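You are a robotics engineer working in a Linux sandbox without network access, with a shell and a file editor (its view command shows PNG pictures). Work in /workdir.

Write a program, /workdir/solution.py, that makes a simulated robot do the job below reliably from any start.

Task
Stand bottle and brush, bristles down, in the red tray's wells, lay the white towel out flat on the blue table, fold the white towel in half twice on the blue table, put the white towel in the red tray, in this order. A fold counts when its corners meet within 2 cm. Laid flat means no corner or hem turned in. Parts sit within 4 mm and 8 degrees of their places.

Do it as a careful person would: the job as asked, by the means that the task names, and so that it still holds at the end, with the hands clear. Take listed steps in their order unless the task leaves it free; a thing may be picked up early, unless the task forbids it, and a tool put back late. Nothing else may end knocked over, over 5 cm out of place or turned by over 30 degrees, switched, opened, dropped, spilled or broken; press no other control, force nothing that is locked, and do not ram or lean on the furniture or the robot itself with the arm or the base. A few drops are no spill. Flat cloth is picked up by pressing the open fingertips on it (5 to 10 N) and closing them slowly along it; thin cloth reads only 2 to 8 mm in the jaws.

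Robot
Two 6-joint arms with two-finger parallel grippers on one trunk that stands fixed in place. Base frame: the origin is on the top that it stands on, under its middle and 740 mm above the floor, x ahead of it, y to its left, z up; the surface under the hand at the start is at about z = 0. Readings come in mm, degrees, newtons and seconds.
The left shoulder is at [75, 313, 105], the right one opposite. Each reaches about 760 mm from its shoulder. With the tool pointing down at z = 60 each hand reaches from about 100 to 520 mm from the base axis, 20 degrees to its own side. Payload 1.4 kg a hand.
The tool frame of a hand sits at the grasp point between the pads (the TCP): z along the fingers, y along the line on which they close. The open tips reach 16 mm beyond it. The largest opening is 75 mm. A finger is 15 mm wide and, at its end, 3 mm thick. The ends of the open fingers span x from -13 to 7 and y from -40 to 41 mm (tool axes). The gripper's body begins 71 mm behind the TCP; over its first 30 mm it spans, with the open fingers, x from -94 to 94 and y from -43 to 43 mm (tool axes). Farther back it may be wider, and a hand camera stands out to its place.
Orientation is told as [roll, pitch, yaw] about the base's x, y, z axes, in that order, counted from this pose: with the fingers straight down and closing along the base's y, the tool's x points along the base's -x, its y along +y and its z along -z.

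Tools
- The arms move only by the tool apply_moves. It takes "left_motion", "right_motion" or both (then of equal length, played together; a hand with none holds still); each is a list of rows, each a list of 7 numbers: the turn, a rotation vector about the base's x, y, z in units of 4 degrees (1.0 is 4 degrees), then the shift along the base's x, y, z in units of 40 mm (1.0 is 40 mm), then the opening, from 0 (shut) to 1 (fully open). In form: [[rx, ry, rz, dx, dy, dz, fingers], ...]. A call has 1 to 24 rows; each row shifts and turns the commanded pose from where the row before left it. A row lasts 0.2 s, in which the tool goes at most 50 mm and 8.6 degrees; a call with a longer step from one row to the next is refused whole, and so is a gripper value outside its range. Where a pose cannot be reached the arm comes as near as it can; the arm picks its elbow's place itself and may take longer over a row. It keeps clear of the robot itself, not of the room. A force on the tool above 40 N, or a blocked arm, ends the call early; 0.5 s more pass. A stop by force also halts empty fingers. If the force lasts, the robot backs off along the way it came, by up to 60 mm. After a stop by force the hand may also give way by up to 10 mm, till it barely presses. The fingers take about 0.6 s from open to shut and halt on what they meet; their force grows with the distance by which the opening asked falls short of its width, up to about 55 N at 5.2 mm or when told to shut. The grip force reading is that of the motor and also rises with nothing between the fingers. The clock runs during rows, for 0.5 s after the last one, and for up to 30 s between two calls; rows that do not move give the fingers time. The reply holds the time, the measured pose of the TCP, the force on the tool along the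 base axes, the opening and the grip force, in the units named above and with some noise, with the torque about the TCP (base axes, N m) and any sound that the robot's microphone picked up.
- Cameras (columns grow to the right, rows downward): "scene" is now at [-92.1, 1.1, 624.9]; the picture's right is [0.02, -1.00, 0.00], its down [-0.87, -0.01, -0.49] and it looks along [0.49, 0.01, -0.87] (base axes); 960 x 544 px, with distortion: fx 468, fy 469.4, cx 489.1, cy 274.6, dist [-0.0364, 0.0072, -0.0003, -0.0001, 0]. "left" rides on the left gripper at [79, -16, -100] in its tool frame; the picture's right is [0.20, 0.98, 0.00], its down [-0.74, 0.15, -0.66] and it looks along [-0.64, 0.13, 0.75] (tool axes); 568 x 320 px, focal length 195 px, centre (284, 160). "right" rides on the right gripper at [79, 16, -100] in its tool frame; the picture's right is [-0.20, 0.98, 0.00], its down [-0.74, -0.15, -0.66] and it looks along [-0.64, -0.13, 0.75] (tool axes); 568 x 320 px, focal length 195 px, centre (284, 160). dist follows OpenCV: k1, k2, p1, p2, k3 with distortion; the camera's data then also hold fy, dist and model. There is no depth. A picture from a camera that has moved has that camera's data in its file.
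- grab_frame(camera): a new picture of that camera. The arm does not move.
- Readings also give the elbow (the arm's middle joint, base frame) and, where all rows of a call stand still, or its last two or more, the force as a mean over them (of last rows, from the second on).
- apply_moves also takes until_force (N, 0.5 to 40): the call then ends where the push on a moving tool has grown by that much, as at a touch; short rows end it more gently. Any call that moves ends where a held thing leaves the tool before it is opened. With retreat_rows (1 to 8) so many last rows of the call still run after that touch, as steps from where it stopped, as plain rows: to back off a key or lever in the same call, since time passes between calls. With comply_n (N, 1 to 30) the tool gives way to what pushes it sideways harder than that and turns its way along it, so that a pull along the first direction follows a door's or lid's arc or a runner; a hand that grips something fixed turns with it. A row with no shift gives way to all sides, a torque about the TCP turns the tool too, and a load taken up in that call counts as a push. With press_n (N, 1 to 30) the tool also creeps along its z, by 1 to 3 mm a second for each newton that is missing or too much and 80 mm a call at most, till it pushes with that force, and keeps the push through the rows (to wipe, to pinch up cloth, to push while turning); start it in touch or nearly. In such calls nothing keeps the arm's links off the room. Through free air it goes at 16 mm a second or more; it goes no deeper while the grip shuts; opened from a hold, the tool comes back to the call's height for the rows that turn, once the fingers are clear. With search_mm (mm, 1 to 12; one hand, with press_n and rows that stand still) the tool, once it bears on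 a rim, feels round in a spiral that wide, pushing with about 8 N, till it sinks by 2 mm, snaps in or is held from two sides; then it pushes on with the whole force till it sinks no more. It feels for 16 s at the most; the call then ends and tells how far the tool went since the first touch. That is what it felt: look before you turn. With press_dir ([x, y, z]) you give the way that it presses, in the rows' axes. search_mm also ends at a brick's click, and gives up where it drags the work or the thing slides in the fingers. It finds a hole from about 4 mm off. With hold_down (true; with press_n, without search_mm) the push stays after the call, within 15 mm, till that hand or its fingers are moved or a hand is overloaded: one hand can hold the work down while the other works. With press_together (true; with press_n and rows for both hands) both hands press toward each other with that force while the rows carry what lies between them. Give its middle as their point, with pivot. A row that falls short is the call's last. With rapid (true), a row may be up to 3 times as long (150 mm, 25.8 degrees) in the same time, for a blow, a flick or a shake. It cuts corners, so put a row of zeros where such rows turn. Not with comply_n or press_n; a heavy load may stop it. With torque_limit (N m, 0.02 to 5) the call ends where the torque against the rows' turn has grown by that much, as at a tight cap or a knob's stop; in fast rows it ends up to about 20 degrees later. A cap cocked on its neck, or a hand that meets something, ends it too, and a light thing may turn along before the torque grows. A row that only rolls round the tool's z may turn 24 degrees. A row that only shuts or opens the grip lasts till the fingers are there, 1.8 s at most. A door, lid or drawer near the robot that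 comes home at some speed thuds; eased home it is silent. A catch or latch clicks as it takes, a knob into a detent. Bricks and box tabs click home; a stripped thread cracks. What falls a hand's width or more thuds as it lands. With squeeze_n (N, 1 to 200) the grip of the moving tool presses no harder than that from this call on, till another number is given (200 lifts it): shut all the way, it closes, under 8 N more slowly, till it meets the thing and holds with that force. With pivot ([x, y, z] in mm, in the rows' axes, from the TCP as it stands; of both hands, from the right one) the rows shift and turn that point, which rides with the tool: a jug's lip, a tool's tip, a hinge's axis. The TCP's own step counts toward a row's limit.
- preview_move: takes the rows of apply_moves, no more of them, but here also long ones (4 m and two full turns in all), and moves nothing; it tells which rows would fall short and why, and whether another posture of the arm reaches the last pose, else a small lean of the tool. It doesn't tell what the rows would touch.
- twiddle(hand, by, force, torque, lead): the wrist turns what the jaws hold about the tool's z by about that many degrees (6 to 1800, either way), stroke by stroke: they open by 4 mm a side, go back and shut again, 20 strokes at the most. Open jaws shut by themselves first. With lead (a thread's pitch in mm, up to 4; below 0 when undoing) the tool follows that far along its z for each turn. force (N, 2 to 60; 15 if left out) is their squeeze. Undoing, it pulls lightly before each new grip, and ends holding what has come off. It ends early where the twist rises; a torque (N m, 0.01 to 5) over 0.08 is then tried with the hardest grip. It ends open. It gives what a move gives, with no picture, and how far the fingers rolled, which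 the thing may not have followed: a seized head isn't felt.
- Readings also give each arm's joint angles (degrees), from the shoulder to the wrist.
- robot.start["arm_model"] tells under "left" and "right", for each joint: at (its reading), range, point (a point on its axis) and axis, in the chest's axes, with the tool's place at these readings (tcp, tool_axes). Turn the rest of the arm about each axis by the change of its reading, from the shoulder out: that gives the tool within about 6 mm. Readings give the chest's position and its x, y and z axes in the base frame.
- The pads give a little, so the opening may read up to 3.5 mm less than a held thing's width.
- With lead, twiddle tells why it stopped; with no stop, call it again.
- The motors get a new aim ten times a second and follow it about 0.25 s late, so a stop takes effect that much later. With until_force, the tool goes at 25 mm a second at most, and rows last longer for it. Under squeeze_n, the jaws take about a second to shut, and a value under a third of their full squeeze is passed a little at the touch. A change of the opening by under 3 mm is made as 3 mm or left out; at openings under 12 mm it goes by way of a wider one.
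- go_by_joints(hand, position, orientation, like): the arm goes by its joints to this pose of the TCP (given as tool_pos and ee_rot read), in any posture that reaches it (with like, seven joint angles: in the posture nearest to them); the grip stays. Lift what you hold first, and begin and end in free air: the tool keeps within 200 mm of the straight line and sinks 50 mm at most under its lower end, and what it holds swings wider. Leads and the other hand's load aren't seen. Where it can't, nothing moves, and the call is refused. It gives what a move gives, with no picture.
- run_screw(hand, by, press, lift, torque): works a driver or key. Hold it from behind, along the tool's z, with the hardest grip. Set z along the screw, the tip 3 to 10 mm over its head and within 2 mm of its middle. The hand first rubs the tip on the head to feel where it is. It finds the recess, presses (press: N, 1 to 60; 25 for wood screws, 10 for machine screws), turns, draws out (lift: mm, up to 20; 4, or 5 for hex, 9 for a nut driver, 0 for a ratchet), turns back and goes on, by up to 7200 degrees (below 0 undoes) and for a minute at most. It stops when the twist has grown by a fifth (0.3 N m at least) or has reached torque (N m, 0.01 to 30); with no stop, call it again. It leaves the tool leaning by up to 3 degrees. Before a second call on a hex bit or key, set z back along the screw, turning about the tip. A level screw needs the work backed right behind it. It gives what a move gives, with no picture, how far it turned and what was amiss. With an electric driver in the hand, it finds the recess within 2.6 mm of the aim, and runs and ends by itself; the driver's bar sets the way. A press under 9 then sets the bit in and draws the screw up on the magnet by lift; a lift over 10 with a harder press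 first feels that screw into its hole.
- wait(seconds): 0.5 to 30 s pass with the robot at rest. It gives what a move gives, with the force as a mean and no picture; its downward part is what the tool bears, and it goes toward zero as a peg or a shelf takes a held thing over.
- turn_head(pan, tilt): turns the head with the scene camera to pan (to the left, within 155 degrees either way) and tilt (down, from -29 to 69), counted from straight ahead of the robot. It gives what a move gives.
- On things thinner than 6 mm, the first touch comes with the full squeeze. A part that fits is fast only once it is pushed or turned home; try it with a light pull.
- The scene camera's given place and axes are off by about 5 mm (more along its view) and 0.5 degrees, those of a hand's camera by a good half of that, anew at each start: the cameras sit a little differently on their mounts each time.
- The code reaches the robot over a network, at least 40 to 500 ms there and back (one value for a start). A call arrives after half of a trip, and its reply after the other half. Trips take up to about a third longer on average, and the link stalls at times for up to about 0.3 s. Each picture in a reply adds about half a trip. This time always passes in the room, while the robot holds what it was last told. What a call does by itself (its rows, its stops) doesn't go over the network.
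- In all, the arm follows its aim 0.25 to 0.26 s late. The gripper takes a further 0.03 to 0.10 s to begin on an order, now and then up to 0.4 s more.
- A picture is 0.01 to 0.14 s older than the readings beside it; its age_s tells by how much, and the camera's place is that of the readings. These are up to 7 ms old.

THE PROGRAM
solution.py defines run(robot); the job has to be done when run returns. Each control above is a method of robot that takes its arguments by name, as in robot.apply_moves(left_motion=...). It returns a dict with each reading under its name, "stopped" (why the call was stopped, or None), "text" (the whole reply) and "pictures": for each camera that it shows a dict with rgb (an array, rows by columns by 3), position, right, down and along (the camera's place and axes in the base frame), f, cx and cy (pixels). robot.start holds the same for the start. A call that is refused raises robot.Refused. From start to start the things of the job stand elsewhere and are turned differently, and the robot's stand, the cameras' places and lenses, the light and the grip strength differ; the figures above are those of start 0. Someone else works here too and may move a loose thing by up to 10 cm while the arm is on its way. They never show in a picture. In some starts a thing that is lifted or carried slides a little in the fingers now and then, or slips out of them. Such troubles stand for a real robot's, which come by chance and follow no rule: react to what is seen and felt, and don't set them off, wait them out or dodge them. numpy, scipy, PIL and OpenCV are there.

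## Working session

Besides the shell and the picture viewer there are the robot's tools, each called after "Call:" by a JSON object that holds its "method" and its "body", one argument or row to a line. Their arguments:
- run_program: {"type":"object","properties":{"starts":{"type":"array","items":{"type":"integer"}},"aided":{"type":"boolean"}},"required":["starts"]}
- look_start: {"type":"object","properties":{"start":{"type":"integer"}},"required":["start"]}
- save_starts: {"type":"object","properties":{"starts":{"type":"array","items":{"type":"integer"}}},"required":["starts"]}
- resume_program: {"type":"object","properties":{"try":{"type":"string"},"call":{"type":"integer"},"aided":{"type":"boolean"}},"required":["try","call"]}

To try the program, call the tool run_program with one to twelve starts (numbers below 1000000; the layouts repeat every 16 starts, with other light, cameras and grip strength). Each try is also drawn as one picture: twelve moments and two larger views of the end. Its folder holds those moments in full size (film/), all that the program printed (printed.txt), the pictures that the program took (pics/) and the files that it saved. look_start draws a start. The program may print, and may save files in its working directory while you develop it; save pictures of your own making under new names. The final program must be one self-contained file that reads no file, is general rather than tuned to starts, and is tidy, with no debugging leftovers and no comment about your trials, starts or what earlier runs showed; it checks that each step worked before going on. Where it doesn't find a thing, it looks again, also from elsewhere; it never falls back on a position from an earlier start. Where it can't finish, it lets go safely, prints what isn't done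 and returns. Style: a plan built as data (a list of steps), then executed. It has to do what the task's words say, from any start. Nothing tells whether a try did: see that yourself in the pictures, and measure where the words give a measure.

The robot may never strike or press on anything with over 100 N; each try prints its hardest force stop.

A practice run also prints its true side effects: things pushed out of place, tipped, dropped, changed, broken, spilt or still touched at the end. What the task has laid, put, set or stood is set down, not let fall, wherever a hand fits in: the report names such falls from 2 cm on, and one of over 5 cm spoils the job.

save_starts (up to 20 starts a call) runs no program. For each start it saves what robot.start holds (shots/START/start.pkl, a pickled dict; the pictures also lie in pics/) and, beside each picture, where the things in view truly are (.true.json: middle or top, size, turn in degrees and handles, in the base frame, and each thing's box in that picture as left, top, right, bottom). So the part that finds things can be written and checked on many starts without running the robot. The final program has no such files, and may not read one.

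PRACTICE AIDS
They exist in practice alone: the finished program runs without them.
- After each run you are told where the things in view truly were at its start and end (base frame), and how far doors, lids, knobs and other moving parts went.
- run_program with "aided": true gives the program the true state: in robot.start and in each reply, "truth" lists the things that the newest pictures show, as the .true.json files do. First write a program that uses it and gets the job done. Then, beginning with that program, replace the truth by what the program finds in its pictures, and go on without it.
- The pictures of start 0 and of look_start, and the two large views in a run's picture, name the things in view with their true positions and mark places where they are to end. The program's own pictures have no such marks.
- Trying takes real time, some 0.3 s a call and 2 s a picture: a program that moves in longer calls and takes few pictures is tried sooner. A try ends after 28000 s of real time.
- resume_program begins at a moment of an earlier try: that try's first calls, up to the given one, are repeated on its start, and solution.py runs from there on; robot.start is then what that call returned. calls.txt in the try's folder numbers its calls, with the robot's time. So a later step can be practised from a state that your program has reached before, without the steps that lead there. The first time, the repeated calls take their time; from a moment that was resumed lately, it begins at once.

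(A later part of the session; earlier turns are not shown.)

```bash
cd /workdir && for s in 164 175; do echo == $s; sed -n '/STEP fold_away/,$p' runs/079_start$s/notes.txt | cut -c1-260 | head -60; done
```

```text
== 164
 225.1 STEP fold_away
 225.1 look 027 scene  [[196, -433, 3], [495, -433, 3], [499, -14, 4], [202, -12, 3]] top 7.0 open 1.0
 234.2 look 028 scene  [[196, -433, 3], [495, -433, 3], [499, -14, 4], [202, -12, 3]] top 7.0 open 1.0
 234.2 still there 0.0
 234.2 look 029 left  [[196, -433, 3], [495, -433, 3], [499, -14, 4], [202, -12, 3]] top 7.0 open 1.0
 234.2 hand sees left [202.6 -14.4   0. ] [-10.    0.7   0. ] 2 0.98
 239.9 pressed L [190.3, -28.2, 21.2] [17.0, -0.6, -88.5] F[-0.2, -1.0, 5.3] o31.8 g0.1 
 245.2 pinched L [204.0, -25.2, 24.5] [16.9, 0.3, -88.3] F[-1.2, 2.5, -1.0] o2.2 g50.2 
 250.2 look 030 right  [[196, -431, 3], [495, -433, 3], [499, -14, 5], [217, -10, 8]] top 9.0 open 1.0
 250.2 hand sees right [ 197.  -429.5    0. ] [-1.9 -4.1  0. ] 2 0.9
 255.7 pressed R [191.9, -417.2, 22.2] [17.0, -1.1, -88.5] F[-0.5, 0.7, 6.8] o32.3 g0.2 
 260.5 pinched R [204.8, -412.4, 31.5] [17.3, 0.3, -88.3] F[0.9, -0.3, -2.6] o2.1 g19.0 
 260.5 held left [ 16.4 -14.9   9.9]
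 260.5 held right [15.4 18.4 16.2]
 262.5 pulled L [169.1, -39.5, 34.8] [0.6, -0.4, -88.2] F[-1.9, 2.7, -0.6] o2.0 g50.0 R [171.5, -423.9, 35.1] [0.6, -0.7, -88.2] F[-0.2, 0.1, -0.5] o2.1 g19.2 
 267.1 CUT L [369.0, -39.6, 99.1] [5.8, -7.5, -88.4] F[0.5, -0.1, -0.4] o0.0 g38.5 R [375.2, -420.7, 95.0] [-0.6, 0.7, -88.1] F[0.5, 0.1, 0.3] o2.1 g19.5 stopped in row 18 (left hand): the held thing left the tool;
 267.1 trouble L [369.0, -39.6, 99.1] [5.8, -7.5, -88.4] F[0.5, -0.1, -0.4] o0.0 g38.5 R [375.2, -420.7, 95.0] [-0.6, 0.7, -88.1] F[0.5, 0.1, 0.3] o2.1 g19.5 stopped in row 18 (left hand): the held thing left the tool;
 277.6 CHECK fold the towel in half
 285.7 look 031 scene  [[386, -441, 15], [458, -443, 3], [473, -24, 5], [394, -32, 10]] top 22.0 open 0.65
 285.7 size [418.6 415. ] [173.9 169.6]
 285.7 STEP draw_strip
 285.7 look 032 scene  [[386, -441, 15], [458, -443, 3], [473, -24, 5], [394, -32, 10]] top 22.0 open 0.65
 297.4 look 033 scene  [[386, -441, 15], [458, -443, 3], [473, -24, 5], [394, -32, 10]] top 22.0 open 0.65
 297.4 still there 0.0
 302.8 slide L [338.4, -73.7, 23.3] [2.6, -1.5, -119.4] F[2.7, -6.0, 5.7] o16.0 g0.0 R [324.5, -374.4, 21.7] [0.3, -0.6, -45.2] F[0.4, -0.1, 6.9] o16.1 g0.1 
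 305.6 slid L [233.9, -81.2, 23.7] [6.2, -1.4, -119.7] F[4.2, -4.5, 6.7] o15.8 g0.2 R [231.3, -382.6, 22.5] [2.6, -4.1, -45.6] F[5.3, -0.2, 7.7] o16.0 g0.0 
 305.6 ways [-122.6   -3.7    0. ] [-113.5   -3.9    0. ]
 309.3 CHECK draw the folded towel in line with the tray
 318.5 look 034 scene  [[275, -442, 15], [349, -443, 3], [362, -24, 5], [283, -31, 10]] top 21.0 open 0.65
 318.5 in line [274.7 -20.1   0. ] [ 262.7 -436.4    0. ]
 318.5 STEP fold_across
 318.5 look 035 scene  [[275, -442, 15], [349, -443, 3], [362, -24, 5], [283, -31, 10]] top 21.0 open 0.65
 326.2 look 036 right  [[275, -442, 15], [349, -443, 3], [362, -24, 5], [283, -31, 10]] top 21.0 open 0.65
 326.2 hand sees right [ 197.5 -437.6    0. ] [-8.  5.  0.] 2 0.85
 331.5 look 037 right  [[275, -442, 15], [349, -443, 3], [362, -24, 5], [283, -31, 10]] top 21.0 open 0.65
 331.5 dry 13.0 [-1.3  1.2  0.4]
 338.1 look 038 right  [[275, -442, 15], [349, -443, 3], [362, -24, 5], [283, -31, 10]] top 21.0 open 0.65
 338.1 hand sees right [204.  -15.4   0. ] [-8.1  4.7  0. ] 0 0.99
 341.1 look 039 scene  [[275, -442, 15], [349, -443, 3], [362, -24, 5], [283, -31, 10]] top 21.0 open 0.65
 341.1 still there 0.0
 341.1 look 040 right  [[275, -442, 15], [349, -443, 3], [362, -24, 5], [283, -31, 10]] top 21.0 open 0.65
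 341.1 hand sees right [255.7 -17.1   0. ] [-6. -1.  0.] 0 0.97
 346.9 pressed R [254.6, -22.5, 21.4] [-8.9, 0.0, -1.7] F[1.4, 3.4, 6.9] o42.1 g0.1 
 352.0 pinched R [250.9, -42.9, 29.0] [-9.8, 0.9, -1.9] F[-1.5, -0.5, -1.0] o6.0 g6.1 
 352.0 held [ -2.1 -27.4  13.2]
 359.6 short R [248.2, -416.5, 73.0] [36.1, -5.1, -5.4] F[-2.7, 3.2, -1.7] o5.9 g5.3 
 362.0 over R [245.0, -440.8, 38.8] [39.0, 1.2, -5.9] F[-0.5, 3.6, 0.2] o5.9 g6.2 
 362.0 tips [ 248.8 -431.1   26.3] [ 248.8 -430.4   26. ]
 365.4 CHECK fold the towel in half again
 370.0 look 041 scene  [[277, -440, 10], [350, -440, 3], [297, -417, 8], [272, -448, 13]] top 38.0 open 0.33
 370.0 size [202.4 202.6] [201.1 168.4]
 370.0 look 042 scene  [[277, -440, 10], [350, -440, 3], [297, -417, 8], [272, -448, 13]] top 38.0 open 0.33
 370.0 in line [ 272.1 -245.2    0. ] [ 268. -447.    0.]
 370.0 look 043 scene  [[277, -440, 10], [350, -440, 3], [297, -417, 8], [272, -448, 13]] top 38.0 open 0.33
 370.0 size [201.9 202.5] [201.  168.9]
 370.0 look 044 scene  [[277, -440, 10], [350, -440, 3], [297, -417, 8], [272, -448, 13]] top 38.0 open 0.33
 370.0 in well bottle [0.3 0.2 0.2] 0.58
 370.0 look 045 scene  [[277, -440, 10], [350, -440, 3], [297, -417, 8], [272, -448, 13]] top 38.0 open 0.33
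 370.0 in well brush [-0.4 -0.2 -0.4] 0.62
 370.0 STEP end
== 175
 202.7 STEP fold_away
 202.7 look 022 scene  [[267, -329, 3], [563, -319, 4], [558, 90, 3], [267, 93, 3]] top 10.0 open 1.0
 215.1 look 023 scene  [[267, -329, 3], [563, -319, 4], [558, 90, 3], [267, 93, 3]] top 10.0 open 1.0
 215.1 still there 0.0
 215.1 look 024 left  [[267, -329, 3], [563, -319, 4], [558, 90, 3], [267, 93, 3]] top 10.0 open 1.0
 215.1 hand sees left [266.   96.7   0. ] [ 2. -2.  0.] 0 0.99
 223.6 pressed L [265.3, 83.9, 23.4] [17.1, -1.0, -88.9] F[-0.6, -1.1, 6.5] o32.3 g0.0 
 229.0 pinched L [279.2, 89.0, 28.3] [17.3, 0.6, -89.1] F[0.1, -1.8, -1.5] o2.7 g24.6 
 234.8 look 025 right  [[262, -322, 3], [560, -320, 4], [559, 90, 3], [282, 95, 8]] top 16.0 open 0.98
 234.8 hand sees right [ 268.9 -324.5    0. ] [-2.6 -7.8  0. ] -4 0.92
 244.1 pressed R [266.2, -312.8, 26.9] [17.1, 1.1, -92.7] F[-1.7, -1.4, 6.1] o32.6 g0.1 
 249.0 pinched R [284.0, -310.4, 32.6] [18.4, 2.1, -92.7] F[-0.9, -0.2, 0.6] o2.4 g41.0 
 249.0 held left [16.7 -9.3 14.1]
 249.0 held right [20.6 19.1 17.3]
 251.8 CUT L [209.1, 67.5, 36.4] [0.3, -0.3, -89.3] F[-1.5, 2.5, 0.0] o0.0 g0.0 R [208.4, -320.6, 29.6] [-0.1, -0.1, -92.9] F[-1.9, 0.2, -0.9] o2.4 g40.9 stopped in row 10 (left hand): the held thing left the tool;
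 251.8 trouble L [209.1, 67.5, 36.4] [0.3, -0.3, -89.3] F[-1.5, 2.5, 0.0] o0.0 g0.0 R [208.4, -320.6, 29.6] [-0.1, -0.1, -92.9] F[-1.9, 0.2, -0.9] o2.4 g40.9 stopped in row 10 (left hand): the held thing left the tool;
 261.6 CHECK fold the towel in half
 270.0 look 026 scene  [[195, -328, 4], [493, -337, 4], [509, 85, 3], [212, 83, 7]] top 8.0 open 1.0
 270.0 size [414.3 423.5] [296.4 301.7]
 270.0 look 027 scene  [[195, -328, 4], [493, -337, 4], [509, 85, 3], [212, 83, 7]] top 8.0 open 1.0
 270.0 flat [414.4 423.5] [296.4 301.7] True 1.014
 270.0 STEP flatten_towel
 270.0 look 028 scene  [[195, -328, 4], [493, -337, 4], [509, 85, 3], [212, 83, 7]] top 8.0 open 1.0
 282.1 look 029 scene  [[195, -328, 4], [493, -337, 4], [509, 85, 3], [212, 83, 7]] top 8.0 open 1.0
 282.1 still there 0.0
 288.4 slide L [480.3, 66.6, 21.1] [6.8, 0.3, -119.4] F[1.4, -1.1, 6.8] o16.0 g0.5 R [467.5, -295.2, 20.0] [1.2, -1.7, -45.0] F[2.3, -0.7, 6.5] o16.3 g0.4 
 289.8 slid L [497.4, 63.4, 21.2] [7.3, 0.4, -119.4] F[-7.4, 3.8, 4.0] o16.0 g0.2 R [489.4, -298.5, 19.7] [0.1, -0.4, -45.0] F[-6.2, 0.7, 3.2] o16.3 g0.1 
 289.8 ways [20.  -1.7  0. ] [32.7 -6.   0. ]
 292.9 CHECK lay the towel out flat
 302.3 look 030 scene  [[218, -333, 3], [516, -336, 4], [526, 81, 4], [229, 87, 7]] top 9.0 open 1.0
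 302.3 flat [421.5 418. ] [299.8 302. ] True 1.022
 302.3 STEP fold_away
 302.3 look 031 scene  [[218, -333, 3], [516, -336, 4], [526, 81, 4], [229, 87, 7]] top 9.0 open 1.0
 313.1 look 032 scene  [[218, -333, 3], [516, -336, 4], [526, 81, 4], [229, 87, 7]] top 9.0 open 1.0
 313.1 still there 0.0
 313.1 look 033 left  [[218, -333, 3], [516, -336, 4], [526, 81, 4], [229, 87, 7]] top 9.0 open 1.0
 313.1 hand sees left [231.1  93.    0. ] [ 0. -3.  0.] 0 0.98
 319.9 pressed L [229.4, 76.9, 23.8] [17.1, -0.2, -90.9] F[-1.4, -0.2, 5.2] o32.0 g0.0 
 324.9 pinched L [246.0, 76.9, 27.6] [18.3, 0.4, -91.1] F[-0.5, 1.7, 0.2] o2.4 g44.3 
 330.6 look 034 right  [[216, -329, 3], [515, -337, 4], [524, 82, 3], [248, 86, 12]] top 12.0 open 1.0
 330.6 hand sees right [ 220.  -328.7    0. ] [ -1.7 -10.9   0. ] -6 0.9
 338.8 pressed R [219.8, -320.0, 26.2] [16.5, 1.4, -96.5] F[-2.1, -0.6, 7.2] o32.3 g0.5 
 344.1 pinched R [232.2, -316.8, 38.1] [16.4, 2.4, -96.5] F[-1.3, -0.1, -1.5] o2.4 g51.8 
 344.1 held left [ 20.  -16.1  12.3]
 344.1 held right [14.9 19.6 22.6]
 345.8 pulled L [217.0, 66.2, 31.0] [0.0, 0.2, -90.6] F[-1.4, 4.5, -0.2] o2.4 g44.5 R [214.7, -330.2, 35.2] [1.3, -0.4, -97.2] F[-0.7, 1.5, -0.1] o2.4 g52.1 
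 351.0 look 035 left  [[451, -343, 45], [501, -338, 4], [501, 84, 3], [462, 66, 49]] top 51.0 open 0.58
 351.0 corner left [517.8  84.3   0. ] [-17.   2.   0.]
 351.0 look 036 right  [[451, -343, 45], [501, -338, 4], [501, 84, 3], [462, 66, 49]] top 51.0 open 0.58
 351.0 corner right [ 510.3 -341.6    0. ] [-4.  -5.5  0. ]
 357.2 look 037 left  [[485, -349, 32], [505, -338, 4], [501, 84, 3], [479, 68, 31]] top 35.0 open 0.53
 357.2 corner left [500.8  86.3   0. ] [-0.5 -0.5  0. ]
 357.2 look 038 right  [[485, -349, 32], [505, -338, 4], [501, 84, 3], [479, 68, 31]] top 35.0 open 0.53
 357.2 corner right [ 506.3 -347.1    0. ] [3. 1. 0.]
 362.9 look 039 left  [[496, -348, 19], [508, -338, 3], [499, 85, 3], [489, 67, 19]] top 21.0 open 0.54
 362.9 corner left [500.3  85.8   0. ] [-1.5  1.5  0. ]
 362.9 look 040 right  [[496, -348, 19], [508, -338, 3], [499, 85, 3], [489, 67, 19]] top 21.0 open 0.54
 362.9 corner right [ 509.3 -346.1    0. ] [3.5 2.5 0. ]
 362.9 look 041 left  [[496, -348, 19], [508, -338, 3], [499, 85, 3], [489, 67, 19]] top 21.0 open 0.54
 362.9 hem 12.5 14.8 -1.7
```

```bash
cd /workdir && grep -h " more " runs/071*/notes.txt | tr '\n' ' '; echo; grep -l "left the tool" runs/0[3-7]*/notes.txt | wc -l; ls -d runs/0[3-7]*_start* | wc -l; for f in runs/0[3-7]*/notes.txt; do awk -v f=$f '/STEP/{s=$3} /CUT.*left the tool/{print f, s, $0}' $f; done | cut -c1-150; cat dev/sttrace.py
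```

```text
 427.6 more 2.0  429.2 more 4.0  352.9 more 16.0  354.0 more 22.0  418.3 more 0.0  419.4 more 0.0  441.9 more 0.0  443.0 more 0.0  440.2 more 12.0  442.1 more 12.0  505.5 more 0.0  507.1 more 0.0  671.1 more 8.0  673.5 more 10.0  416.4 more 14.0  418.1 more 18.0  622.1 more 0.0  623.3 more 0.0  488.5 more 4.0  490.4 more 6.0  373.6 more 8.0  374.9 more 12.0  397.6 more 6.0  399.2 more 10.0 
33
217
runs/030_start3/notes.txt stow_towel  447.9 CUT L [283.0, -238.9, 46.7] [-65.7, -1.2, -1.0] F[1.7, -2.3, -0.3] o13.9 g6.2 stopped in row 1 (left hand)
runs/032_start32/notes.txt pinch_trials  700.3 CUT L [215.4, -42.9, 24.6] [10.7, -0.5, -92.0] F[0.1, 0.5, 1.8] o4.5 g0.9 stopped in row 10 (left hand)
runs/032_start34/notes.txt <lambda>   30.6 CUT L [227.5, 326.1, 108.8] [-0.7, -19.9, -43.9] F[1.1, -0.6, 1.6] o9.5 g0.0 stopped in row 15 (left hand):
runs/032_start37/notes.txt pinch_trials  225.4 CUT L [228.8, -70.9, 26.4] [11.6, -0.3, -89.6] F[0.3, -0.1, -0.4] o0.0 g0.0 stopped in row 1 (left hand
runs/032_start37/notes.txt pinch_trials  261.8 CUT L [228.6, -74.8, 26.4] [16.7, -0.9, -88.2] F[-0.1, -0.5, -0.1] o0.0 g13.9 stopped in row 1 (left ha
runs/032_start46/notes.txt pinch_trials 1067.0 CUT L [170.1, 4.9, 32.1] [0.6, 0.4, -90.3] F[-0.1, -0.8, -0.9] o2.3 g43.7 R [173.4, -333.5, 35.6] [0.0,
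runs/032_start46/notes.txt pinch_trials 1260.7 CUT L [175.0, 13.0, 40.6] [0.6, -0.3, -90.0] F[-0.5, 0.2, 0.0] o0.0 g0.1 R [195.9, -346.7, 38.3] [0.8, 
runs/036_start49/notes.txt flatten_towel  339.8 CUT L [210.3, -37.5, 120.6] [0.5, -1.3, -74.2] F[0.1, -1.2, 0.1] o0.0 g43.2 R [207.9, -415.1, 120.6] [
runs/036_start49/notes.txt flatten_towel  399.0 CUT L [262.2, -42.8, 223.0] [7.8, -20.1, -82.2] F[-0.7, 0.4, -0.8] o0.0 g11.7 R [259.7, -431.2, 222.0]
runs/036_start53/notes.txt fold_away  226.7 CUT L [430.0, -75.7, 40.3] [14.8, -15.0, -91.1] F[-0.1, -0.3, -0.2] o0.0 g46.6 stopped in row 1 (left hand
runs/036_start62/notes.txt fold_away  261.3 CUT R [245.8, -320.0, 23.9] [16.6, 0.9, -91.6] F[-1.1, -1.3, -2.4] o0.0 g19.3 stopped in row 1 (right hand
runs/036_start62/notes.txt fold_away  282.0 CUT R [247.0, -321.8, 24.8] [11.4, 0.3, -94.2] F[-0.2, 0.3, -3.0] o0.0 g8.0 stopped in row 1 (right hand):
runs/036_start63/notes.txt <lambda>   23.4 CUT L [502.2, 213.0, 110.0] [1.0, -19.4, -10.1] F[-1.3, 0.8, -1.1] o0.0 g12.7 stopped in row 4 (left hand):
runs/037_start55/notes.txt <lambda>   25.6 CUT L [451.3, -1.2, 118.4] [1.4, -21.8, -36.2] F[-1.1, 1.6, -2.3] o21.4 g31.9 stopped in row 4 (left hand):
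runs/037_start55/notes.txt <lambda>   62.3 CUT L [421.4, 25.6, 113.4] [1.1, -19.6, -41.5] F[-0.9, 0.0, -0.9] o7.8 g0.0 stopped in row 5 (left hand): t
runs/041_start57/notes.txt stow_towel  492.3 CUT L [303.9, 236.4, 30.6] [-2.1, -1.0, 0.0] F[-0.3, 0.6, 1.6] o12.7 g0.0 stopped in row 5 (left hand): t
runs/044_start82/notes.txt <lambda>   33.6 CUT L [452.4, 124.3, 108.3] [-1.7, -19.8, -26.2] F[-3.5, 2.5, -0.9] o20.8 g28.4 stopped in row 4 (left hand
runs/044_start86/notes.txt <lambda>   30.1 CUT L [222.3, 334.0, 111.6] [3.7, -19.7, -44.5] F[0.2, -0.7, 0.8] o0.0 g0.1 stopped in row 14 (left hand): 
runs/044_start94/notes.txt fold_away  231.2 CUT L [192.7, 12.3, 35.4] [1.2, -0.6, -85.7] F[-0.4, -0.2, -0.1] o0.0 g45.6 R [201.9, -350.9, 32.8] [1.3, 
runs/047_start96/notes.txt <lambda>   27.1 CUT L [444.3, 392.4, 107.9] [2.0, -19.9, 16.7] F[-1.1, 0.8, -0.5] o0.0 g0.1 stopped in row 5 (left hand): t
runs/048_start118/notes.txt <lambda>   20.8 CUT L [405.1, 179.9, 107.2] [2.7, -19.7, -27.1] F[0.5, 1.2, -0.6] o0.4 g0.1 stopped in row 5 (left hand): 
runs/048_start118/notes.txt <lambda>   47.8 CUT L [214.2, 322.9, 107.8] [3.3, -20.2, -48.2] F[-0.3, 0.3, -0.4] o12.9 g0.0 stopped in row 14 (left hand
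runs/048_start118/notes.txt <lambda>   85.0 CUT L [259.1, 286.5, 123.2] [3.4, -10.4, -23.5] F[0.3, -0.1, 0.0] o0.0 g5.3 stopped in row 6 (left hand): 
runs/048_start118/notes.txt <lambda>  113.4 CUT L [273.7, 278.9, 122.1] [3.2, -9.5, -13.4] F[0.9, -1.4, 0.0] o21.1 g31.2 stopped in row 4 (left hand):
runs/048_start121/notes.txt <lambda>   82.4 CUT L [312.3, 331.4, 124.5] [1.5, -21.1, -59.0] F[2.4, -0.1, 0.9] o0.0 g24.6 stopped in row 14 (left hand)
runs/048_start123/notes.txt <lambda>   26.1 CUT L [336.0, 256.6, 123.2] [1.6, -20.2, 6.3] F[-0.1, 1.0, 0.1] o0.0 g32.6 stopped in row 7 (left hand): t
runs/048_start123/notes.txt <lambda>   57.8 CUT L [368.7, 253.7, 119.4] [2.1, -20.1, -3.2] F[0.4, -1.7, 0.5] o0.0 g27.6 stopped in row 5 (left hand): 
runs/048_start126/notes.txt <lambda>   39.4 CUT L [218.0, 388.5, 111.9] [-5.5, -20.6, 66.0] F[2.5, 1.3, 2.7] o2.6 g0.0 stopped in row 12 (left hand): 
runs/049_start126/notes.txt fold_away  282.6 CUT L [206.9, 16.1, 24.8] [9.0, -0.4, -85.0] F[0.1, -0.4, -1.3] o0.0 g44.7 R [224.5, -348.0, 25.9] [10.1,
runs/049_start55/notes.txt fold_away  223.1 CUT L [204.1, -131.9, 22.0] [17.3, 0.6, -93.0] F[0.1, -1.6, 0.3] o0.0 g41.7 stopped in row 1 (left hand): 
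runs/049_start55/notes.txt fold_away  224.4 CUT L [203.8, -130.0, 26.1] [17.2, 1.1, -93.1] F[-0.7, 0.1, 0.3] o0.0 g41.6 stopped in row 1 (left hand): 
runs/051_start203/notes.txt <lambda>   24.2 CUT L [415.0, 240.8, 117.1] [1.5, -20.0, -6.8] F[0.2, 0.6, -1.2] o20.9 g60.3 stopped in row 4 (left hand):
runs/052_start121/notes.txt <lambda>   33.2 CUT L [217.7, 326.7, 109.0] [1.6, -19.6, -46.3] F[-1.2, 1.7, -2.3] o0.0 g42.4 stopped in row 1 (left hand)
runs/052_start126/notes.txt <lambda>   35.6 CUT L [420.0, 446.9, 151.0] [-4.6, -20.1, 25.4] F[1.0, 0.9, 0.7] o0.0 g45.6 stopped in row 3 (left hand): 
runs/052_start5/notes.txt <lambda>   28.0 CUT L [494.6, -12.9, 150.8] [-5.1, -34.7, -33.0] F[1.1, -2.1, 0.4] o0.0 g43.7 stopped in row 3 (left hand): 
runs/055_start121/notes.txt <lambda>   87.7 CUT L [206.6, 338.6, 166.7] [3.1, -21.9, -41.4] F[-0.3, -0.3, -1.9] o0.0 g42.8 stopped in row 1 (left hand
runs/056_start205/notes.txt <lambda>  105.5 CUT L [407.1, 346.7, 39.6] [0.1, -8.2, -8.8] F[-1.4, 0.6, -2.7] o21.8 g6.2 stopped in row 3 (left hand): t
runs/068_start121/notes.txt <lambda>   82.8 CUT L [262.0, 227.3, 242.9] [8.1, -40.2, -19.3] F[0.0, 2.1, 0.4] o0.0 g41.0 stopped in row 6 (left hand): 
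runs/071_start142/notes.txt fold_away  227.8 CUT L [228.7, 26.4, 22.9] [17.4, -0.2, -85.3] F[-1.1, 1.0, -1.4] o0.0 g44.7 stopped in row 1 (left hand):
runs/071_start146/notes.txt fold_away  307.9 CUT L [173.1, -22.0, 34.2] [0.9, -0.1, -84.8] F[0.4, 0.9, 0.9] o0.0 g40.0 R [176.5, -426.0, 30.4] [1.5, 0
runs/071_start146/notes.txt fold_away  400.8 CUT R [30.0, -757.1, 185.7] [-0.1, -24.2, -94.1] F[0.2, -0.1, 0.7] o32.4 g0.0 stopped in row 1 (left hand
runs/073_start158/notes.txt fold_away  226.8 CUT L [462.1, 8.9, 34.7] [8.0, -7.4, -84.3] F[1.3, -2.3, 1.1] o0.0 g45.3 R [468.8, -370.5, 36.0] [-0.3, -
runs/079_start164/notes.txt fold_away  267.1 CUT L [369.0, -39.6, 99.1] [5.8, -7.5, -88.4] F[0.5, -0.1, -0.4] o0.0 g38.5 R [375.2, -420.7, 95.0] [-0.6
runs/079_start175/notes.txt fold_away  251.8 CUT L [209.1, 67.5, 36.4] [0.3, -0.3, -89.3] F[-1.5, 2.5, 0.0] o0.0 g0.0 R [208.4, -320.6, 29.6] [-0.1, -
import sys,re,glob,ast,numpy as np
# per call of the stow: shift of the top pair against the bottom pair, and of the bottom corner
for run in sys.argv[1:]:
  for d in sorted(glob.glob(f'/workdir/runs/{run}_start*'),key=lambda d:int(d.split('start')[1])):
    try: notes=open(d+'/notes.txt').read().split('\n'); tr=open(d+'/trace.txt').read().split('\n')
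    except FileNotFoundError: continue
    t0=[float(l.split()[0]) for l in notes if 'STEP stow' in l]
    if not t0: continue
    out=[]; base=None
    for l in tr:
        m=re.search(r'(\[\[.*\]\]) top (\S+)',l)
        if not m or float(l.split()[0])<t0[0] or ' L ' not in l: continue
        c=np.array(ast.literal_eval(m.group(1)),float); p=ast.literal_eval(re.search(r'L (\[[^]]*\])',l).group(1)); o=float(re.search(r' o(\S+)',l).group(1))
        rel=((c[2]+c[3]-c[0]-c[1])/2)[:2]; bot=((c[0]+c[1])/2)[:2]
        if base is None: base=rel,bot
        out.append(f"{(rel-base[0])[1]:.0f}" + (f"[b{(bot-base[1])[1]:.0f} d{p[1]-bot[1]:.0f} z{p[2]:.0f} t{float(m.group(2)):.0f} o{o:.0f}]" if (o<20 and out and 'o' not in ''.join(out)) else ''))
    print(run,d.split('start')[1],' '.join(out))
```

```bash
cd /workdir && for s in 173 175 167; do tail -9 runs/079_start$s/trace.txt | cut -c1-230; echo; done; tail -8 runs/071_start141/trace.txt | cut -c1-230; grep -h "the towel\|towel in" runs/072*/printed.txt runs/05[01]*/printed.txt
```

```text
 489.1 L [287.1, -239.3, 33.2] [-63.7, -0.1, -2.8] o8.4 rows 1   [[321, -435, 9], [321, -424, 4], [318, -420, 25], [329, -427, 14]] top 34.0
 490.1 L [285.7, -237.4, 38.6] [-62.9, 0.6, -2.8] o8.4 rows 1   [[321, -434, 9], [321, -423, 3], [319, -418, 25], [330, -426, 14]] top 34.0
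 497.9 L [269.9, 116.6, 138.9] [-11.2, 0.1, -0.1] o7.3 rows 30   [[343, -24, 5], [341, -10, 4], [338, -19, 25], [350, -18, 12]] top 136.0 tray [265.0, 200.0]
 501.6 L [273.0, 236.7, 52.0] [-0.4, -0.6, -0.2] o7.3 rows 14   [[353, 61, 8], [352, 82, 7], [351, 72, 29], [360, 72, 12]] top 52.0 tray [265.0, 200.0]
 503.7 L [273.2, 256.2, 47.6] [5.6, -0.7, 0.1] o7.3 rows 3   [[355, 80, 8], [354, 101, 7], [353, 92, 30], [360, 91, 11]] top 47.0 tray [265.0, 200.0]
 505.5 L [272.1, 266.8, 43.4] [12.3, -0.1, 0.3] o7.6 rows 2   [[355, 91, 8], [354, 111, 7], [354, 103, 30], [360, 102, 11]] top 42.0 tray [265.0, 200.0]
 506.7 L [272.5, 273.5, 43.7] [14.6, -0.2, 0.1] o35.1 rows 1   [[356, 92, 8], [355, 112, 7], [355, 104, 30], [360, 103, 10]] top 40.0 tray [265.0, 201.0]
 509.0 L [267.1, 247.9, 128.1] [16.8, 1.5, 0.0] o35.6 rows 7   [[356, 92, 8], [355, 112, 7], [355, 104, 30], [360, 103, 10]] top 40.0 tray [265.0, 201.0]
 513.8 L [47.5, 649.4, 197.1] [0.8, -13.8, 92.5] o35.6 rows 19   [[356, 92, 8], [355, 112, 7], [355, 104, 30], [360, 103, 10]] top 40.0

 511.9 L [272.0, -132.7, 26.0] [-63.3, 0.3, -3.2] o7.5 rows 1   [[326, -337, 10], [326, -330, 3], [329, -324, 22], [335, -325, 14]] top 37.0
 512.8 L [270.6, -130.6, 31.9] [-62.5, 1.1, -3.2] o7.5 rows 1   [[328, -334, 10], [327, -327, 3], [331, -321, 22], [337, -322, 14]] top 37.0
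 520.1 L [266.9, 209.5, 140.2] [-11.4, 0.2, -0.7] o6.8 rows 29   [[351, 68, 7], [350, 78, 3], [353, 72, 20], [358, 78, 13]] top 140.0 tray [265.0, 300.0]
 523.7 L [268.5, 327.1, 53.3] [0.1, -1.5, 0.1] o6.8 rows 14   [[353, 148, 9], [354, 165, 7], [356, 155, 28], [360, 159, 23]] top 59.0 tray [265.0, 300.0]
 525.4 L [266.6, 342.5, 45.6] [4.0, 0.0, -0.1] o6.5 rows 3   [[355, 161, 9], [356, 179, 7], [357, 170, 25], [360, 174, 19]] top 51.0 tray [265.0, 300.0]
 527.2 L [264.6, 363.3, 44.0] [15.1, 0.4, -0.3] o6.5 rows 3   [[355, 186, 8], [356, 204, 7], [357, 195, 25], [360, 199, 17]] top 47.0 tray [265.0, 300.0]
 528.3 L [264.5, 373.9, 46.8] [18.7, 0.5, 0.0] o35.4 rows 1   [[355, 186, 8], [356, 204, 7], [358, 195, 25], [360, 199, 17]] top 37.0 tray [265.0, 300.0]
 530.5 L [261.3, 338.1, 129.1] [18.8, 1.8, 0.2] o35.4 rows 7   [[355, 186, 8], [356, 204, 7], [358, 195, 26], [360, 199, 17]] top 37.0 tray [265.0, 300.0]
 534.8 L [49.3, 646.6, 194.6] [1.1, -13.8, 91.9] o35.4 rows 18   [[355, 186, 8], [356, 204, 7], [358, 195, 26], [360, 199, 17]] top 37.0

 374.0 L [275.4, -340.1, 34.4] [-63.4, 0.2, -4.2] o8.2 rows 1   [[331, -534, 8], [324, -530, 3], [331, -522, 22], [332, -535, 14]] top 40.0 tray [265.0, 100.0]
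 374.9 L [274.7, -338.8, 39.3] [-62.5, 0.8, -4.2] o8.2 rows 1   [[331, -532, 8], [324, -528, 3], [331, -521, 22], [332, -534, 14]] top 40.0 tray [265.0, 100.0]
 382.0 L [267.1, 10.6, 148.0] [-12.1, 0.0, -0.4] o7.8 rows 29   [[332, -122, 7], [325, -118, 3], [334, -118, 23], [334, -125, 12]] top 151.0 tray [265.0, 100.0]
 385.4 L [269.0, 130.0, 47.6] [-0.3, -0.5, 0.0] o7.8 rows 14   [[338, -42, 12], [334, -37, 7], [343, -31, 26], [343, -40, 17]] top 52.0 tray [265.0, 100.0]
 386.8 L [269.9, 140.7, 46.5] [1.5, -0.3, -0.1] o7.8 rows 2   [[337, -34, 13], [333, -30, 7], [343, -22, 26], [343, -30, 16]] top 51.0 tray [265.0, 100.0]
 388.2 L [267.9, 160.0, 45.2] [8.5, -0.2, 0.2] o7.8 rows 2   [[339, -10, 13], [334, -7, 7], [345, 3, 26], [344, -6, 16]] top 49.0 tray [265.0, 100.0]
 389.2 L [265.8, 172.6, 45.9] [12.7, 0.1, 0.0] o35.7 rows 1   [[339, -10, 13], [334, -7, 7], [345, 3, 27], [345, -6, 16]] top 42.0 tray [265.0, 100.0]
 391.3 L [263.9, 150.8, 130.6] [11.1, -2.7, -0.2] o35.7 rows 7   [[339, -10, 13], [334, -7, 7], [345, 3, 27], [345, -6, 16]] top 42.0 tray [265.0, 100.0]
 396.1 L [48.5, 641.9, 194.1] [-0.6, -13.3, 92.5] o35.7 rows 21   [[339, -10, 13], [334, -7, 7], [345, 3, 27], [345, -6, 16]] top 42.0

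 342.8 L [270.5, -235.0, 45.9] [-62.6, 0.8, -1.8] o8.6 rows 1   [[338, -422, 8], [338, -418, 3], [326, -424, 20], [333, -427, 11]] top 39.0
 349.7 L [275.6, 120.0, 144.0] [-30.6, -0.8, -0.3] o8.2 rows 29   [[349, -21, 7], [349, -17, 3], [338, -30, 17], [345, -27, 8]] top 144.0 tray [265.0, 200.0]
 352.9 L [268.6, 246.1, 51.1] [-1.8, -0.1, 0.1] o7.9 rows 13   [[347, 68, 11], [350, 76, 7], [342, 65, 24], [347, 68, 17]] top 48.0 tray [265.0, 200.0]
 354.0 L [268.2, 258.5, 43.2] [7.7, 0.4, 0.5] o7.9 rows 2   [[348, 78, 12], [350, 85, 7], [342, 78, 24], [348, 80, 17]] top 43.0 tray [265.0, 200.0]
 355.1 L [271.2, 268.8, 43.8] [13.0, 0.1, 0.2] o7.6 rows 2   [[348, 89, 12], [350, 96, 7], [342, 90, 24], [348, 91, 17]] top 43.0 tray [265.0, 200.0]
 356.0 L [272.5, 273.4, 44.8] [14.8, -0.3, -0.1] o35.3 rows 1   [[348, 90, 12], [350, 98, 7], [343, 91, 24], [349, 92, 17]] top 37.0 tray [265.0, 201.0]
 358.0 L [273.2, 247.5, 131.9] [16.3, 0.6, -0.2] o35.6 rows 7   [[348, 90, 12], [350, 98, 7], [343, 91, 24], [349, 92, 17]] top 38.0 tray [265.0, 201.0]
 362.2 L [48.6, 646.2, 195.1] [1.1, -13.7, 92.3] o35.6 rows 18   [[348, 90, 12], [350, 98, 7], [343, 91, 24], [349, 92, 17]] top 38.0
fold the towel in half: a hand was stopped while it carried the towel
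put the towel in the tray: the towel is not in the fingers
fold the towel in half: a hand was stopped while it carried the towel
Not done: stand the bottle in its well; stand the brush in its well; lay the towel out flat; fold the towel in half; draw the folded towel in line with the tray; fold the towel in half again; put the towel in the tray
put the towel in the tray: the towel is not in the fingers
put the towel in the tray: the towel is not in the fingers
put the towel in the tray: the towel is not in the fingers
Not done: put the towel in the tray
Not done: stand the bottle in its well; stand the brush in its well; lay the towel out flat; fold the towel in half; draw the folded towel in line with the tray; fold the towel in half again; put the towel in the tray
Not done: stand the bottle in its well; stand the brush in its well; lay the towel out flat; fold the towel in half; draw the folded towel in line with the tray; fold the towel in half again; put the towel in the tray
```

```bash
cd /workdir && cat > dev/f1slip.py <<'E'
import sys,re,glob,ast,numpy as np
for d in sorted(glob.glob('/workdir/runs/0[4-9]*_start*')):
    try: N=open(d+'/notes.txt').read().split('\n')
    except: continue
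    idx=[i for i,l in enumerate(N) if 'STEP' in l]+[len(N)]
    for a,b in zip(idx,idx[1:]):
        if 'fold_away' not in N[a]: continue
        ls=N[a:b]; o=lambda l:re.findall(r' o(\S+) g(\S+)',l)
        h=[l for l in ls if 'held left' in l]
        if not h: continue
        pin=[l for l in ls if 'pinched L' in l][-1]; pr=[l for l in ls if 'pressed L' in l][-1]; pul=[l for l in ls if ' pulled' in l]; ov=[l for l in ls if ' over L' in l]; cut=[l for l in ls if 'CUT' in l and float(l.split()[0])>float(h[0].split()[0])]
        size=[l for l in ls if ' size' in l]
        print(d[-12:],'SLIP' if cut else '    ',h[0].split('left')[1],'gap',o(pr)[0][0],'pin',o(pin)[0][0],'pull',o(pul[0])[0][0] if pul else '-','over',o(ov[0])[0][0] if ov else '-',size[0].split('size')[1] if size else '', cut[0][11:32] if cut else '')
E
python3 dev/f1slip.py | sort -k7,7 | awk '{print}' | grep -v "^/04[01]" | sort -t'n' -k2 | head -150
```

```text
047_start104       [ 14.4 -15.9  18.3] gap 31.8 pin 1.3 pull 1.3 over 1.3  [435.3 435.7] [147.5 149.7] 
/043_start71       [ 15.3 -16.3  22. ] gap 31.7 pin 1.6 pull 1.6 over 1.6  [428.7 426.5] [143.4 143.6] 
/044_start88       [ 13.8 -15.7  17.5] gap 32.3 pin 1.7 pull 1.6 over 1.4  [426.  432.8] [136.9 145.9] 
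071_start145       [ 14.6 -11.    6. ] gap 33.9 pin 1.9 pull 1.8 over 1.8  [429.7 427.6] [145.2 154.1] 
/044_start94 SLIP  [ 16.6 -13.7   8.1] gap 31.8 pin 2.0 pull - over -  [414.1 415.8] [296.8 291.8] L [192.7, 12.3, 35.4]
/043_start65       [ 16.3 -14.3   5. ] gap 32.1 pin 2.0 pull 1.8 over 1.8  [423.1 424.4] [148.4 148. ] 
073_start163       [ 15.4 -11.7  12.2] gap 32.2 pin 2.0 pull 2.0 over 2.0  [429.9 431.5] [144.6 145.5] 
/044_start95       [15.3 -8.4 14.7] gap 31.9 pin 2.1 pull 2.0 over 2.0  [424.1 430.7] [133.3 149.2] 
079_start164 SLIP  [ 16.4 -14.9   9.9] gap 31.8 pin 2.2 pull 2.0 over -  [418.6 415. ] [173.9 169.6] L [369.0, -39.6, 99.1
047_start101       [ 17.1 -13.9  12.2] gap 34.0 pin 2.2 pull 2.2 over 1.9  [425.4 426.1] [140.5 149.3] 
073_start160       [ 18.  -14.1  19.4] gap 31.6 pin 2.2 pull 2.2 over 2.2  [415.5 410.1] [150.6 143.2] 
047_start109       [ 16.1 -16.5  18.4] gap 32.2 pin 2.2 pull 2.2 over 2.2  [417. 407.] [149.  147.1] 
079_start170       [ 16.5 -17.3  18.2] gap 31.8 pin 2.2 pull 2.2 over 2.2  [420.  410.6] [149.1 140. ] 
079_start171       [ 14.4 -14.9  20.6] gap 31.9 pin 2.2 pull 2.2 over 2.2  [422.9 416.6] [149.2 143.1] 
071_start150       [ 18.5 -11.6  15.9] gap 32.5 pin 2.2 pull 2.2 over 2.2  [424.1 434. ] [139.2 145.8] 
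079_start174       [ 19.6 -10.9  11.5] gap 32.2 pin 2.2 pull 2.2 over 2.2  [426.6 416.2] [148.8 147.2] 
051_start202       [ 21.3 -17.2  14. ] gap 32.6 pin 2.2 pull 2.2 over 2.2  [426.7 421.3] [150.1 148.2] 
/043_start78       [ 17.2 -15.1  12.4] gap 31.6 pin 2.2 pull 2.2 over 2.2  [427. 423.] [144.8 148.8] 
048_start118       [ 19.6 -17.5  15.7] gap 32.2 pin 2.2 pull 2.2 over 2.2  [428.1 423.9] [146.  146.3] 
047_start120       [ 15.6 -14.4  15.9] gap 31.7 pin 2.2 pull 2.2 over 2.2  [428.8 415.9] [151.7 147.3] 
049_start118       [ 19.4 -13.9  15.5] gap 31.4 pin 2.2 pull 2.2 over 2.2  [429.6 415.5] [147.1 145.2] 
073_start154       [ 16.5 -13.7  18. ] gap 31.8 pin 2.2 pull 2.2 over 2.2  [430.5 435.3] [145.6 149.3] 
071_start146 SLIP  [ 16.5 -10.8  13.2] gap 32.4 pin 2.3 pull - over -  [414.4 412. ] [295.7 294.6] L [173.1, -22.0, 34.2
049_start126 SLIP  [ 17.  -15.7   4.6] gap 32.5 pin 2.3 pull - over -  [415.7 417.4] [294.6 293.9] L [206.9, 16.1, 24.8]
073_start161       [ 16.8 -14.1   6.5] gap 32.4 pin 2.3 pull 2.0 over 2.0  [417.9 426.8] [139.9 145.5] 
071_start144       [ 13.7 -12.9  18.2] gap 32.4 pin 2.3 pull 2.2 over 2.2  [423.2 431.1] [135.  149.5] 
048_start117       [ 15.3 -12.4  14.7] gap 31.5 pin 2.3 pull 2.2 over 2.2  [424.1 414.6] [156.4 147.6] 
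047_start103       [ 12.3 -17.1  20.3] gap 31.8 pin 2.3 pull 2.3 over 2.2  [425.8 414.5] [154.4 147.3] 
047_start110       [ 14.7 -16.7  10.1] gap 33.8 pin 2.3 pull 2.3 over 2.3  [412.2 409.5] [143.1 140.8] 
048_start119       [ 15.  -13.2  22.2] gap 31.5 pin 2.3 pull 2.3 over 2.3  [417.2 422.5] [136.8 139.3] 
049_start121       [ 21.7 -16.2  15.3] gap 32.4 pin 2.3 pull 2.3 over 2.3  [417.8 422.2] [144.  145.7] 
/043_start67       [ 18.2 -14.   12.1] gap 31.6 pin 2.3 pull 2.3 over 2.3  [418.9 426.4] [139.5 149. ] 
/044_start90       [ 17.5 -13.8  18.6] gap 31.9 pin 2.3 pull 2.3 over 2.3  [419.7 408. ] [150.  146.3] 
073_start155       [ 16.3 -15.4  16.4] gap 32.3 pin 2.3 pull 2.3 over 2.3  [420.6 414.1] [147.9 141.9] 
071_start141       [ 17.1 -14.7  19.1] gap 32.3 pin 2.3 pull 2.3 over 2.3  [421.6 411.7] [146.  148.7] 
051_start203       [ 15.6 -17.1  18.2] gap 31.9 pin 2.3 pull 2.3 over 2.3  [422.1 417.2] [140.4 151.3] 
071_start146       [ 16.7 -13.9  13.7] gap 32.0 pin 2.3 pull 2.3 over 2.3  [422.6 428.5] [140.8 146.6] 
073_start157       [ 15.4 -15.3  18.3] gap 31.5 pin 2.3 pull 2.3 over 2.3  [423.6 421. ] [146.1 146.1] 
049_start126       [ 18.1 -15.    9.3] gap 31.9 pin 2.3 pull 2.3 over 2.3  [424.6 429.1] [139.  146.2] 
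073_start159       [ 18.9 -14.9  18.8] gap 32.7 pin 2.3 pull 2.3 over 2.3  [424.8 422.8] [152.3 146.4] 
/049_start57       [ 17.  -11.7  18.1] gap 32.2 pin 2.3 pull 2.3 over 2.3  [425.1 419.5] [149.6 146. ] 
079_start165       [ 16.  -18.3  11.7] gap 31.7 pin 2.3 pull 2.3 over 2.3  [425.7 419.7] [150.4 148. ] 
/043_start79       [ 17.9 -10.7  16.2] gap 32.0 pin 2.3 pull 2.3 over 2.3  [426.4 429.2] [144.9 148.4] 
/047_start96       [ 14.5 -15.8  18. ] gap 31.5 pin 2.3 pull 2.3 over 2.3  [428.3 423.8] [153.2 149.1] 
/049_start96       [ 14.1 -17.2  18.1] gap 32.3 pin 2.3 pull 2.3 over 2.3  [428.3 424.6] [149.5 149.8] 
051_start207       [ 19.5 -14.3  17.9] gap 32.0 pin 2.3 pull 2.3 over 2.3  [429.  423.9] [152.1 148.3] 
073_start158 SLIP  [ 17.3 -15.1   8.3] gap 31.6 pin 2.4 pull 2.0 over -  [421. 426.] [140.4 147.2] L [462.1, 8.9, 34.7] 
071_start147       [ 17.1 -11.7  14. ] gap 31.7 pin 2.4 pull 2.2 over 2.2  [420.6 425.8] [140.8 146.5] 
/047_start99       [ 15.6 -13.   11.5] gap 31.8 pin 2.4 pull 2.2 over 2.2  [430.3 434.7] [142.5 149.2] 
079_start167       [ 18.1 -13.9  19.2] gap 32.6 pin 2.4 pull 2.4 over 2.0  [424.5 420. ] [148.2 145.2] 
048_start114       [ 18.7 -14.4  14.2] gap 32.5 pin 2.4 pull 2.4 over 2.1  [427.8 420.3] [152.6 147.1] 
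079_start168       [ 15.7 -15.9  20.1] gap 32.3 pin 2.4 pull 2.4 over 2.2  [421.5 413.4] [146.2 142.9] 
079_start169       [ 17.6 -15.3  17. ] gap 31.9 pin 2.4 pull 2.4 over 2.2  [431.8 425.7] [152.6 146. ] 
071_start143       [ 18.4 -11.6  18.2] gap 31.8 pin 2.4 pull 2.4 over 2.4  [416.1 421.9] [141.3 147. ] 
/043_start64       [ 15.3 -11.9  21.8] gap 31.5 pin 2.4 pull 2.4 over 2.4  [422.1 425.9] [145.9 149.6] 
079_start172       [ 16.9 -13.2  17.5] gap 31.5 pin 2.4 pull 2.4 over 2.4  [422.2 408.5] [148.3 139.8] 
/044_start85       [ 14.7 -15.8  12.4] gap 31.8 pin 2.4 pull 2.4 over 2.4  [422.3 406.4] [152.2 150.9] 
071_start140       [ 18.5 -13.4  15.9] gap 31.8 pin 2.4 pull 2.4 over 2.4  [422.4 432.3] [141.5 149.4] 
071_start148       [ 16.3 -15.1  12.9] gap 33.9 pin 2.4 pull 2.4 over 2.4  [425.2 428.5] [144.6 147.9] 
/044_start87       [ 15.3 -15.5  19.6] gap 31.9 pin 2.4 pull 2.4 over 2.4  [425.8 421.3] [146.1 144.9] 
048_start112       [ 16.7 -16.   14.7] gap 31.8 pin 2.4 pull 2.4 over 2.4  [426.3 421.4] [151. 148.] 
/049_start82       [ 19.8 -14.1  13.4] gap 31.6 pin 2.4 pull 2.4 over 2.4  [426.9 424. ] [143.2 147. ] 
/044_start82       [ 17.4 -15.8  14.3] gap 32.4 pin 2.4 pull 2.4 over 2.4  [427.7 418.2] [150.9 146. ] 
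079_start175       [ 20.  -16.1  12.3] gap 32.0 pin 2.4 pull 2.4 over 2.4  [427.8 436.9] [132.4 148.3] 
079_start173       [ 15.6 -16.9  18.8] gap 31.6 pin 2.4 pull 2.4 over 2.4  [428.2 423.7] [151.4 149.1] 
048_start115       [ 14.7 -14.3  13. ] gap 32.1 pin 2.4 pull 2.4 over 2.4  [430.  431.5] [145.9 144.4] 
048_start116       [ 17.5 -14.7  11.8] gap 31.5 pin 2.4 pull 2.4 over 2.4  [432.6 432.9] [146.6 148.3] 
049_start113       [ 14.8 -12.1   7.6] gap 33.9 pin 2.4 pull 2.4 over 2.4  [433.  436.1] [144.5 144. ] 
047_start127       [ 18.2 -13.3  14.3] gap 32.0 pin 2.5 pull 2.2 over 2.2  [425.3 435.5] [143.5 152.8] 
/043_start73       [ 17.9 -12.2  16.1] gap 31.5 pin 2.5 pull 2.3 over 2.3  [421.7 426.8] [141.9 148.3] 
/043_start69       [ 13.5 -15.7  12.8] gap 33.8 pin 2.5 pull 2.3 over 2.3  [421.8 416.1] [138.7 139.5] 
048_start123       [ 13.3 -15.7  19.1] gap 31.7 pin 2.5 pull 2.3 over 2.3  [424.9 408.7] [147.1 139.8] 
073_start153       [ 16.2 -10.1  14.8] gap 31.5 pin 2.5 pull 2.3 over 2.3  [432.2 432.2] [145.1 149.9] 
/043_start76       [ 19.2 -13.6  17.9] gap 31.6 pin 2.5 pull 2.5 over 2.2  [428.  422.4] [144.4 146.1] 
/044_start80       [ 18.  -14.   21.2] gap 31.9 pin 2.5 pull 2.5 over 2.5  [417.2 414.8] [152.4 147.1] 
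048_start111       [18.1 -7.2 19.2] gap 32.5 pin 2.5 pull 2.5 over 2.5  [417.9 421.4] [136.6 148.8] 
/049_start63       [ 19.9 -14.7  19.3] gap 31.9 pin 2.5 pull 2.5 over 2.5  [419.5 416.5] [145.2 145.5] 
049_start123       [ 14.8 -16.1  22.1] gap 31.5 pin 2.5 pull 2.5 over 2.5  [422.2 414.8] [150.6 143.9] 
/044_start91       [ 15.5 -16.8  16.2] gap 32.2 pin 2.5 pull 2.5 over 2.5  [426.  416.5] [149.4 152.1] 
047_start107       [ 19.7 -14.2  17.5] gap 32.2 pin 2.5 pull 2.5 over 2.5  [426.9 414.2] [146.3 144.8] 
071_start151       [ 14.2 -16.6  19.7] gap 31.6 pin 2.5 pull 2.5 over 2.5  [429.1 412.2] [153.9 139.1] 
/044_start81       [ 16.  -15.1   8.6] gap 33.8 pin 2.5 pull 2.5 over 2.8  [423.1 428.7] [142.7 146.9] 
073_start162       [ 16.  -12.4  12.5] gap 32.2 pin 2.6 pull 2.3 over 2.3  [419.  418.4] [142.  144.5] 
047_start106       [ 19.9 -14.9  16.6] gap 31.7 pin 2.6 pull 2.4 over 2.2  [425.6 429.3] [145.6 147.9] 
071_start149       [ 16.2 -10.7  13. ] gap 31.4 pin 2.6 pull 2.4 over 2.2  [425.9 425.1] [138.  143.4] 
/049_start34       [ 17.1 -13.4  12.8] gap 31.9 pin 2.6 pull 2.4 over 2.2  [427.6 427.5] [142.8 144.1] 
079_start166       [ 16.1 -12.   18.9] gap 31.4 pin 2.6 pull 2.4 over 2.4  [412.8 429.9] [126.5 144.2] 
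/043_start72       [ 15.1 -14.2  19.9] gap 32.2 pin 2.6 pull 2.6 over 2.3  [427. 427.] [154.5 152. ] 
/049_start55       [ 15.2 -16.2  15.1] gap 33.9 pin 2.6 pull 2.6 over 2.4  [423.1 410.7] [145.9 143.4] 
073_start156       [ 15.5 -14.   19. ] gap 31.6 pin 2.6 pull 2.6 over 2.5  [429.1 425.9] [136.3 147.5] 
/049_start86       [ 16.6 -14.5  18.4] gap 31.7 pin 2.6 pull 2.6 over 2.6  [422.3 413.8] [149.9 145.2] 
071_start142       [ 15.8 -13.9  12.4] gap 33.9 pin 2.6 pull 2.6 over 2.6  [422.6 416.3] [149.3 140.6] 
079_start175 SLIP  [16.7 -9.3 14.1] gap 32.3 pin 2.7 pull - over -  [414.3 423.5] [296.4 301.7] L [209.1, 67.5, 36.4]
/043_start75       [ 16.8 -14.3  17.6] gap 32.3 pin 2.7 pull 2.3 over 2.3  [424.9 413. ] [144.8 149.8] 
/044_start84       [ 15.4 -12.3  11.6] gap 31.6 pin 2.7 pull 2.3 over 2.3  [427.1 432. ] [133. 146.] 
/043_start66       [ 17.4 -12.5  13. ] gap 32.3 pin 2.7 pull 2.4 over 2.4  [427.2 423.4] [143.7 147.7] 
051_start201       [ 16.4 -13.   14.5] gap 31.5 pin 2.8 pull 2.8 over 2.8  [429.7 424.7] [153.1 147.3] 
```

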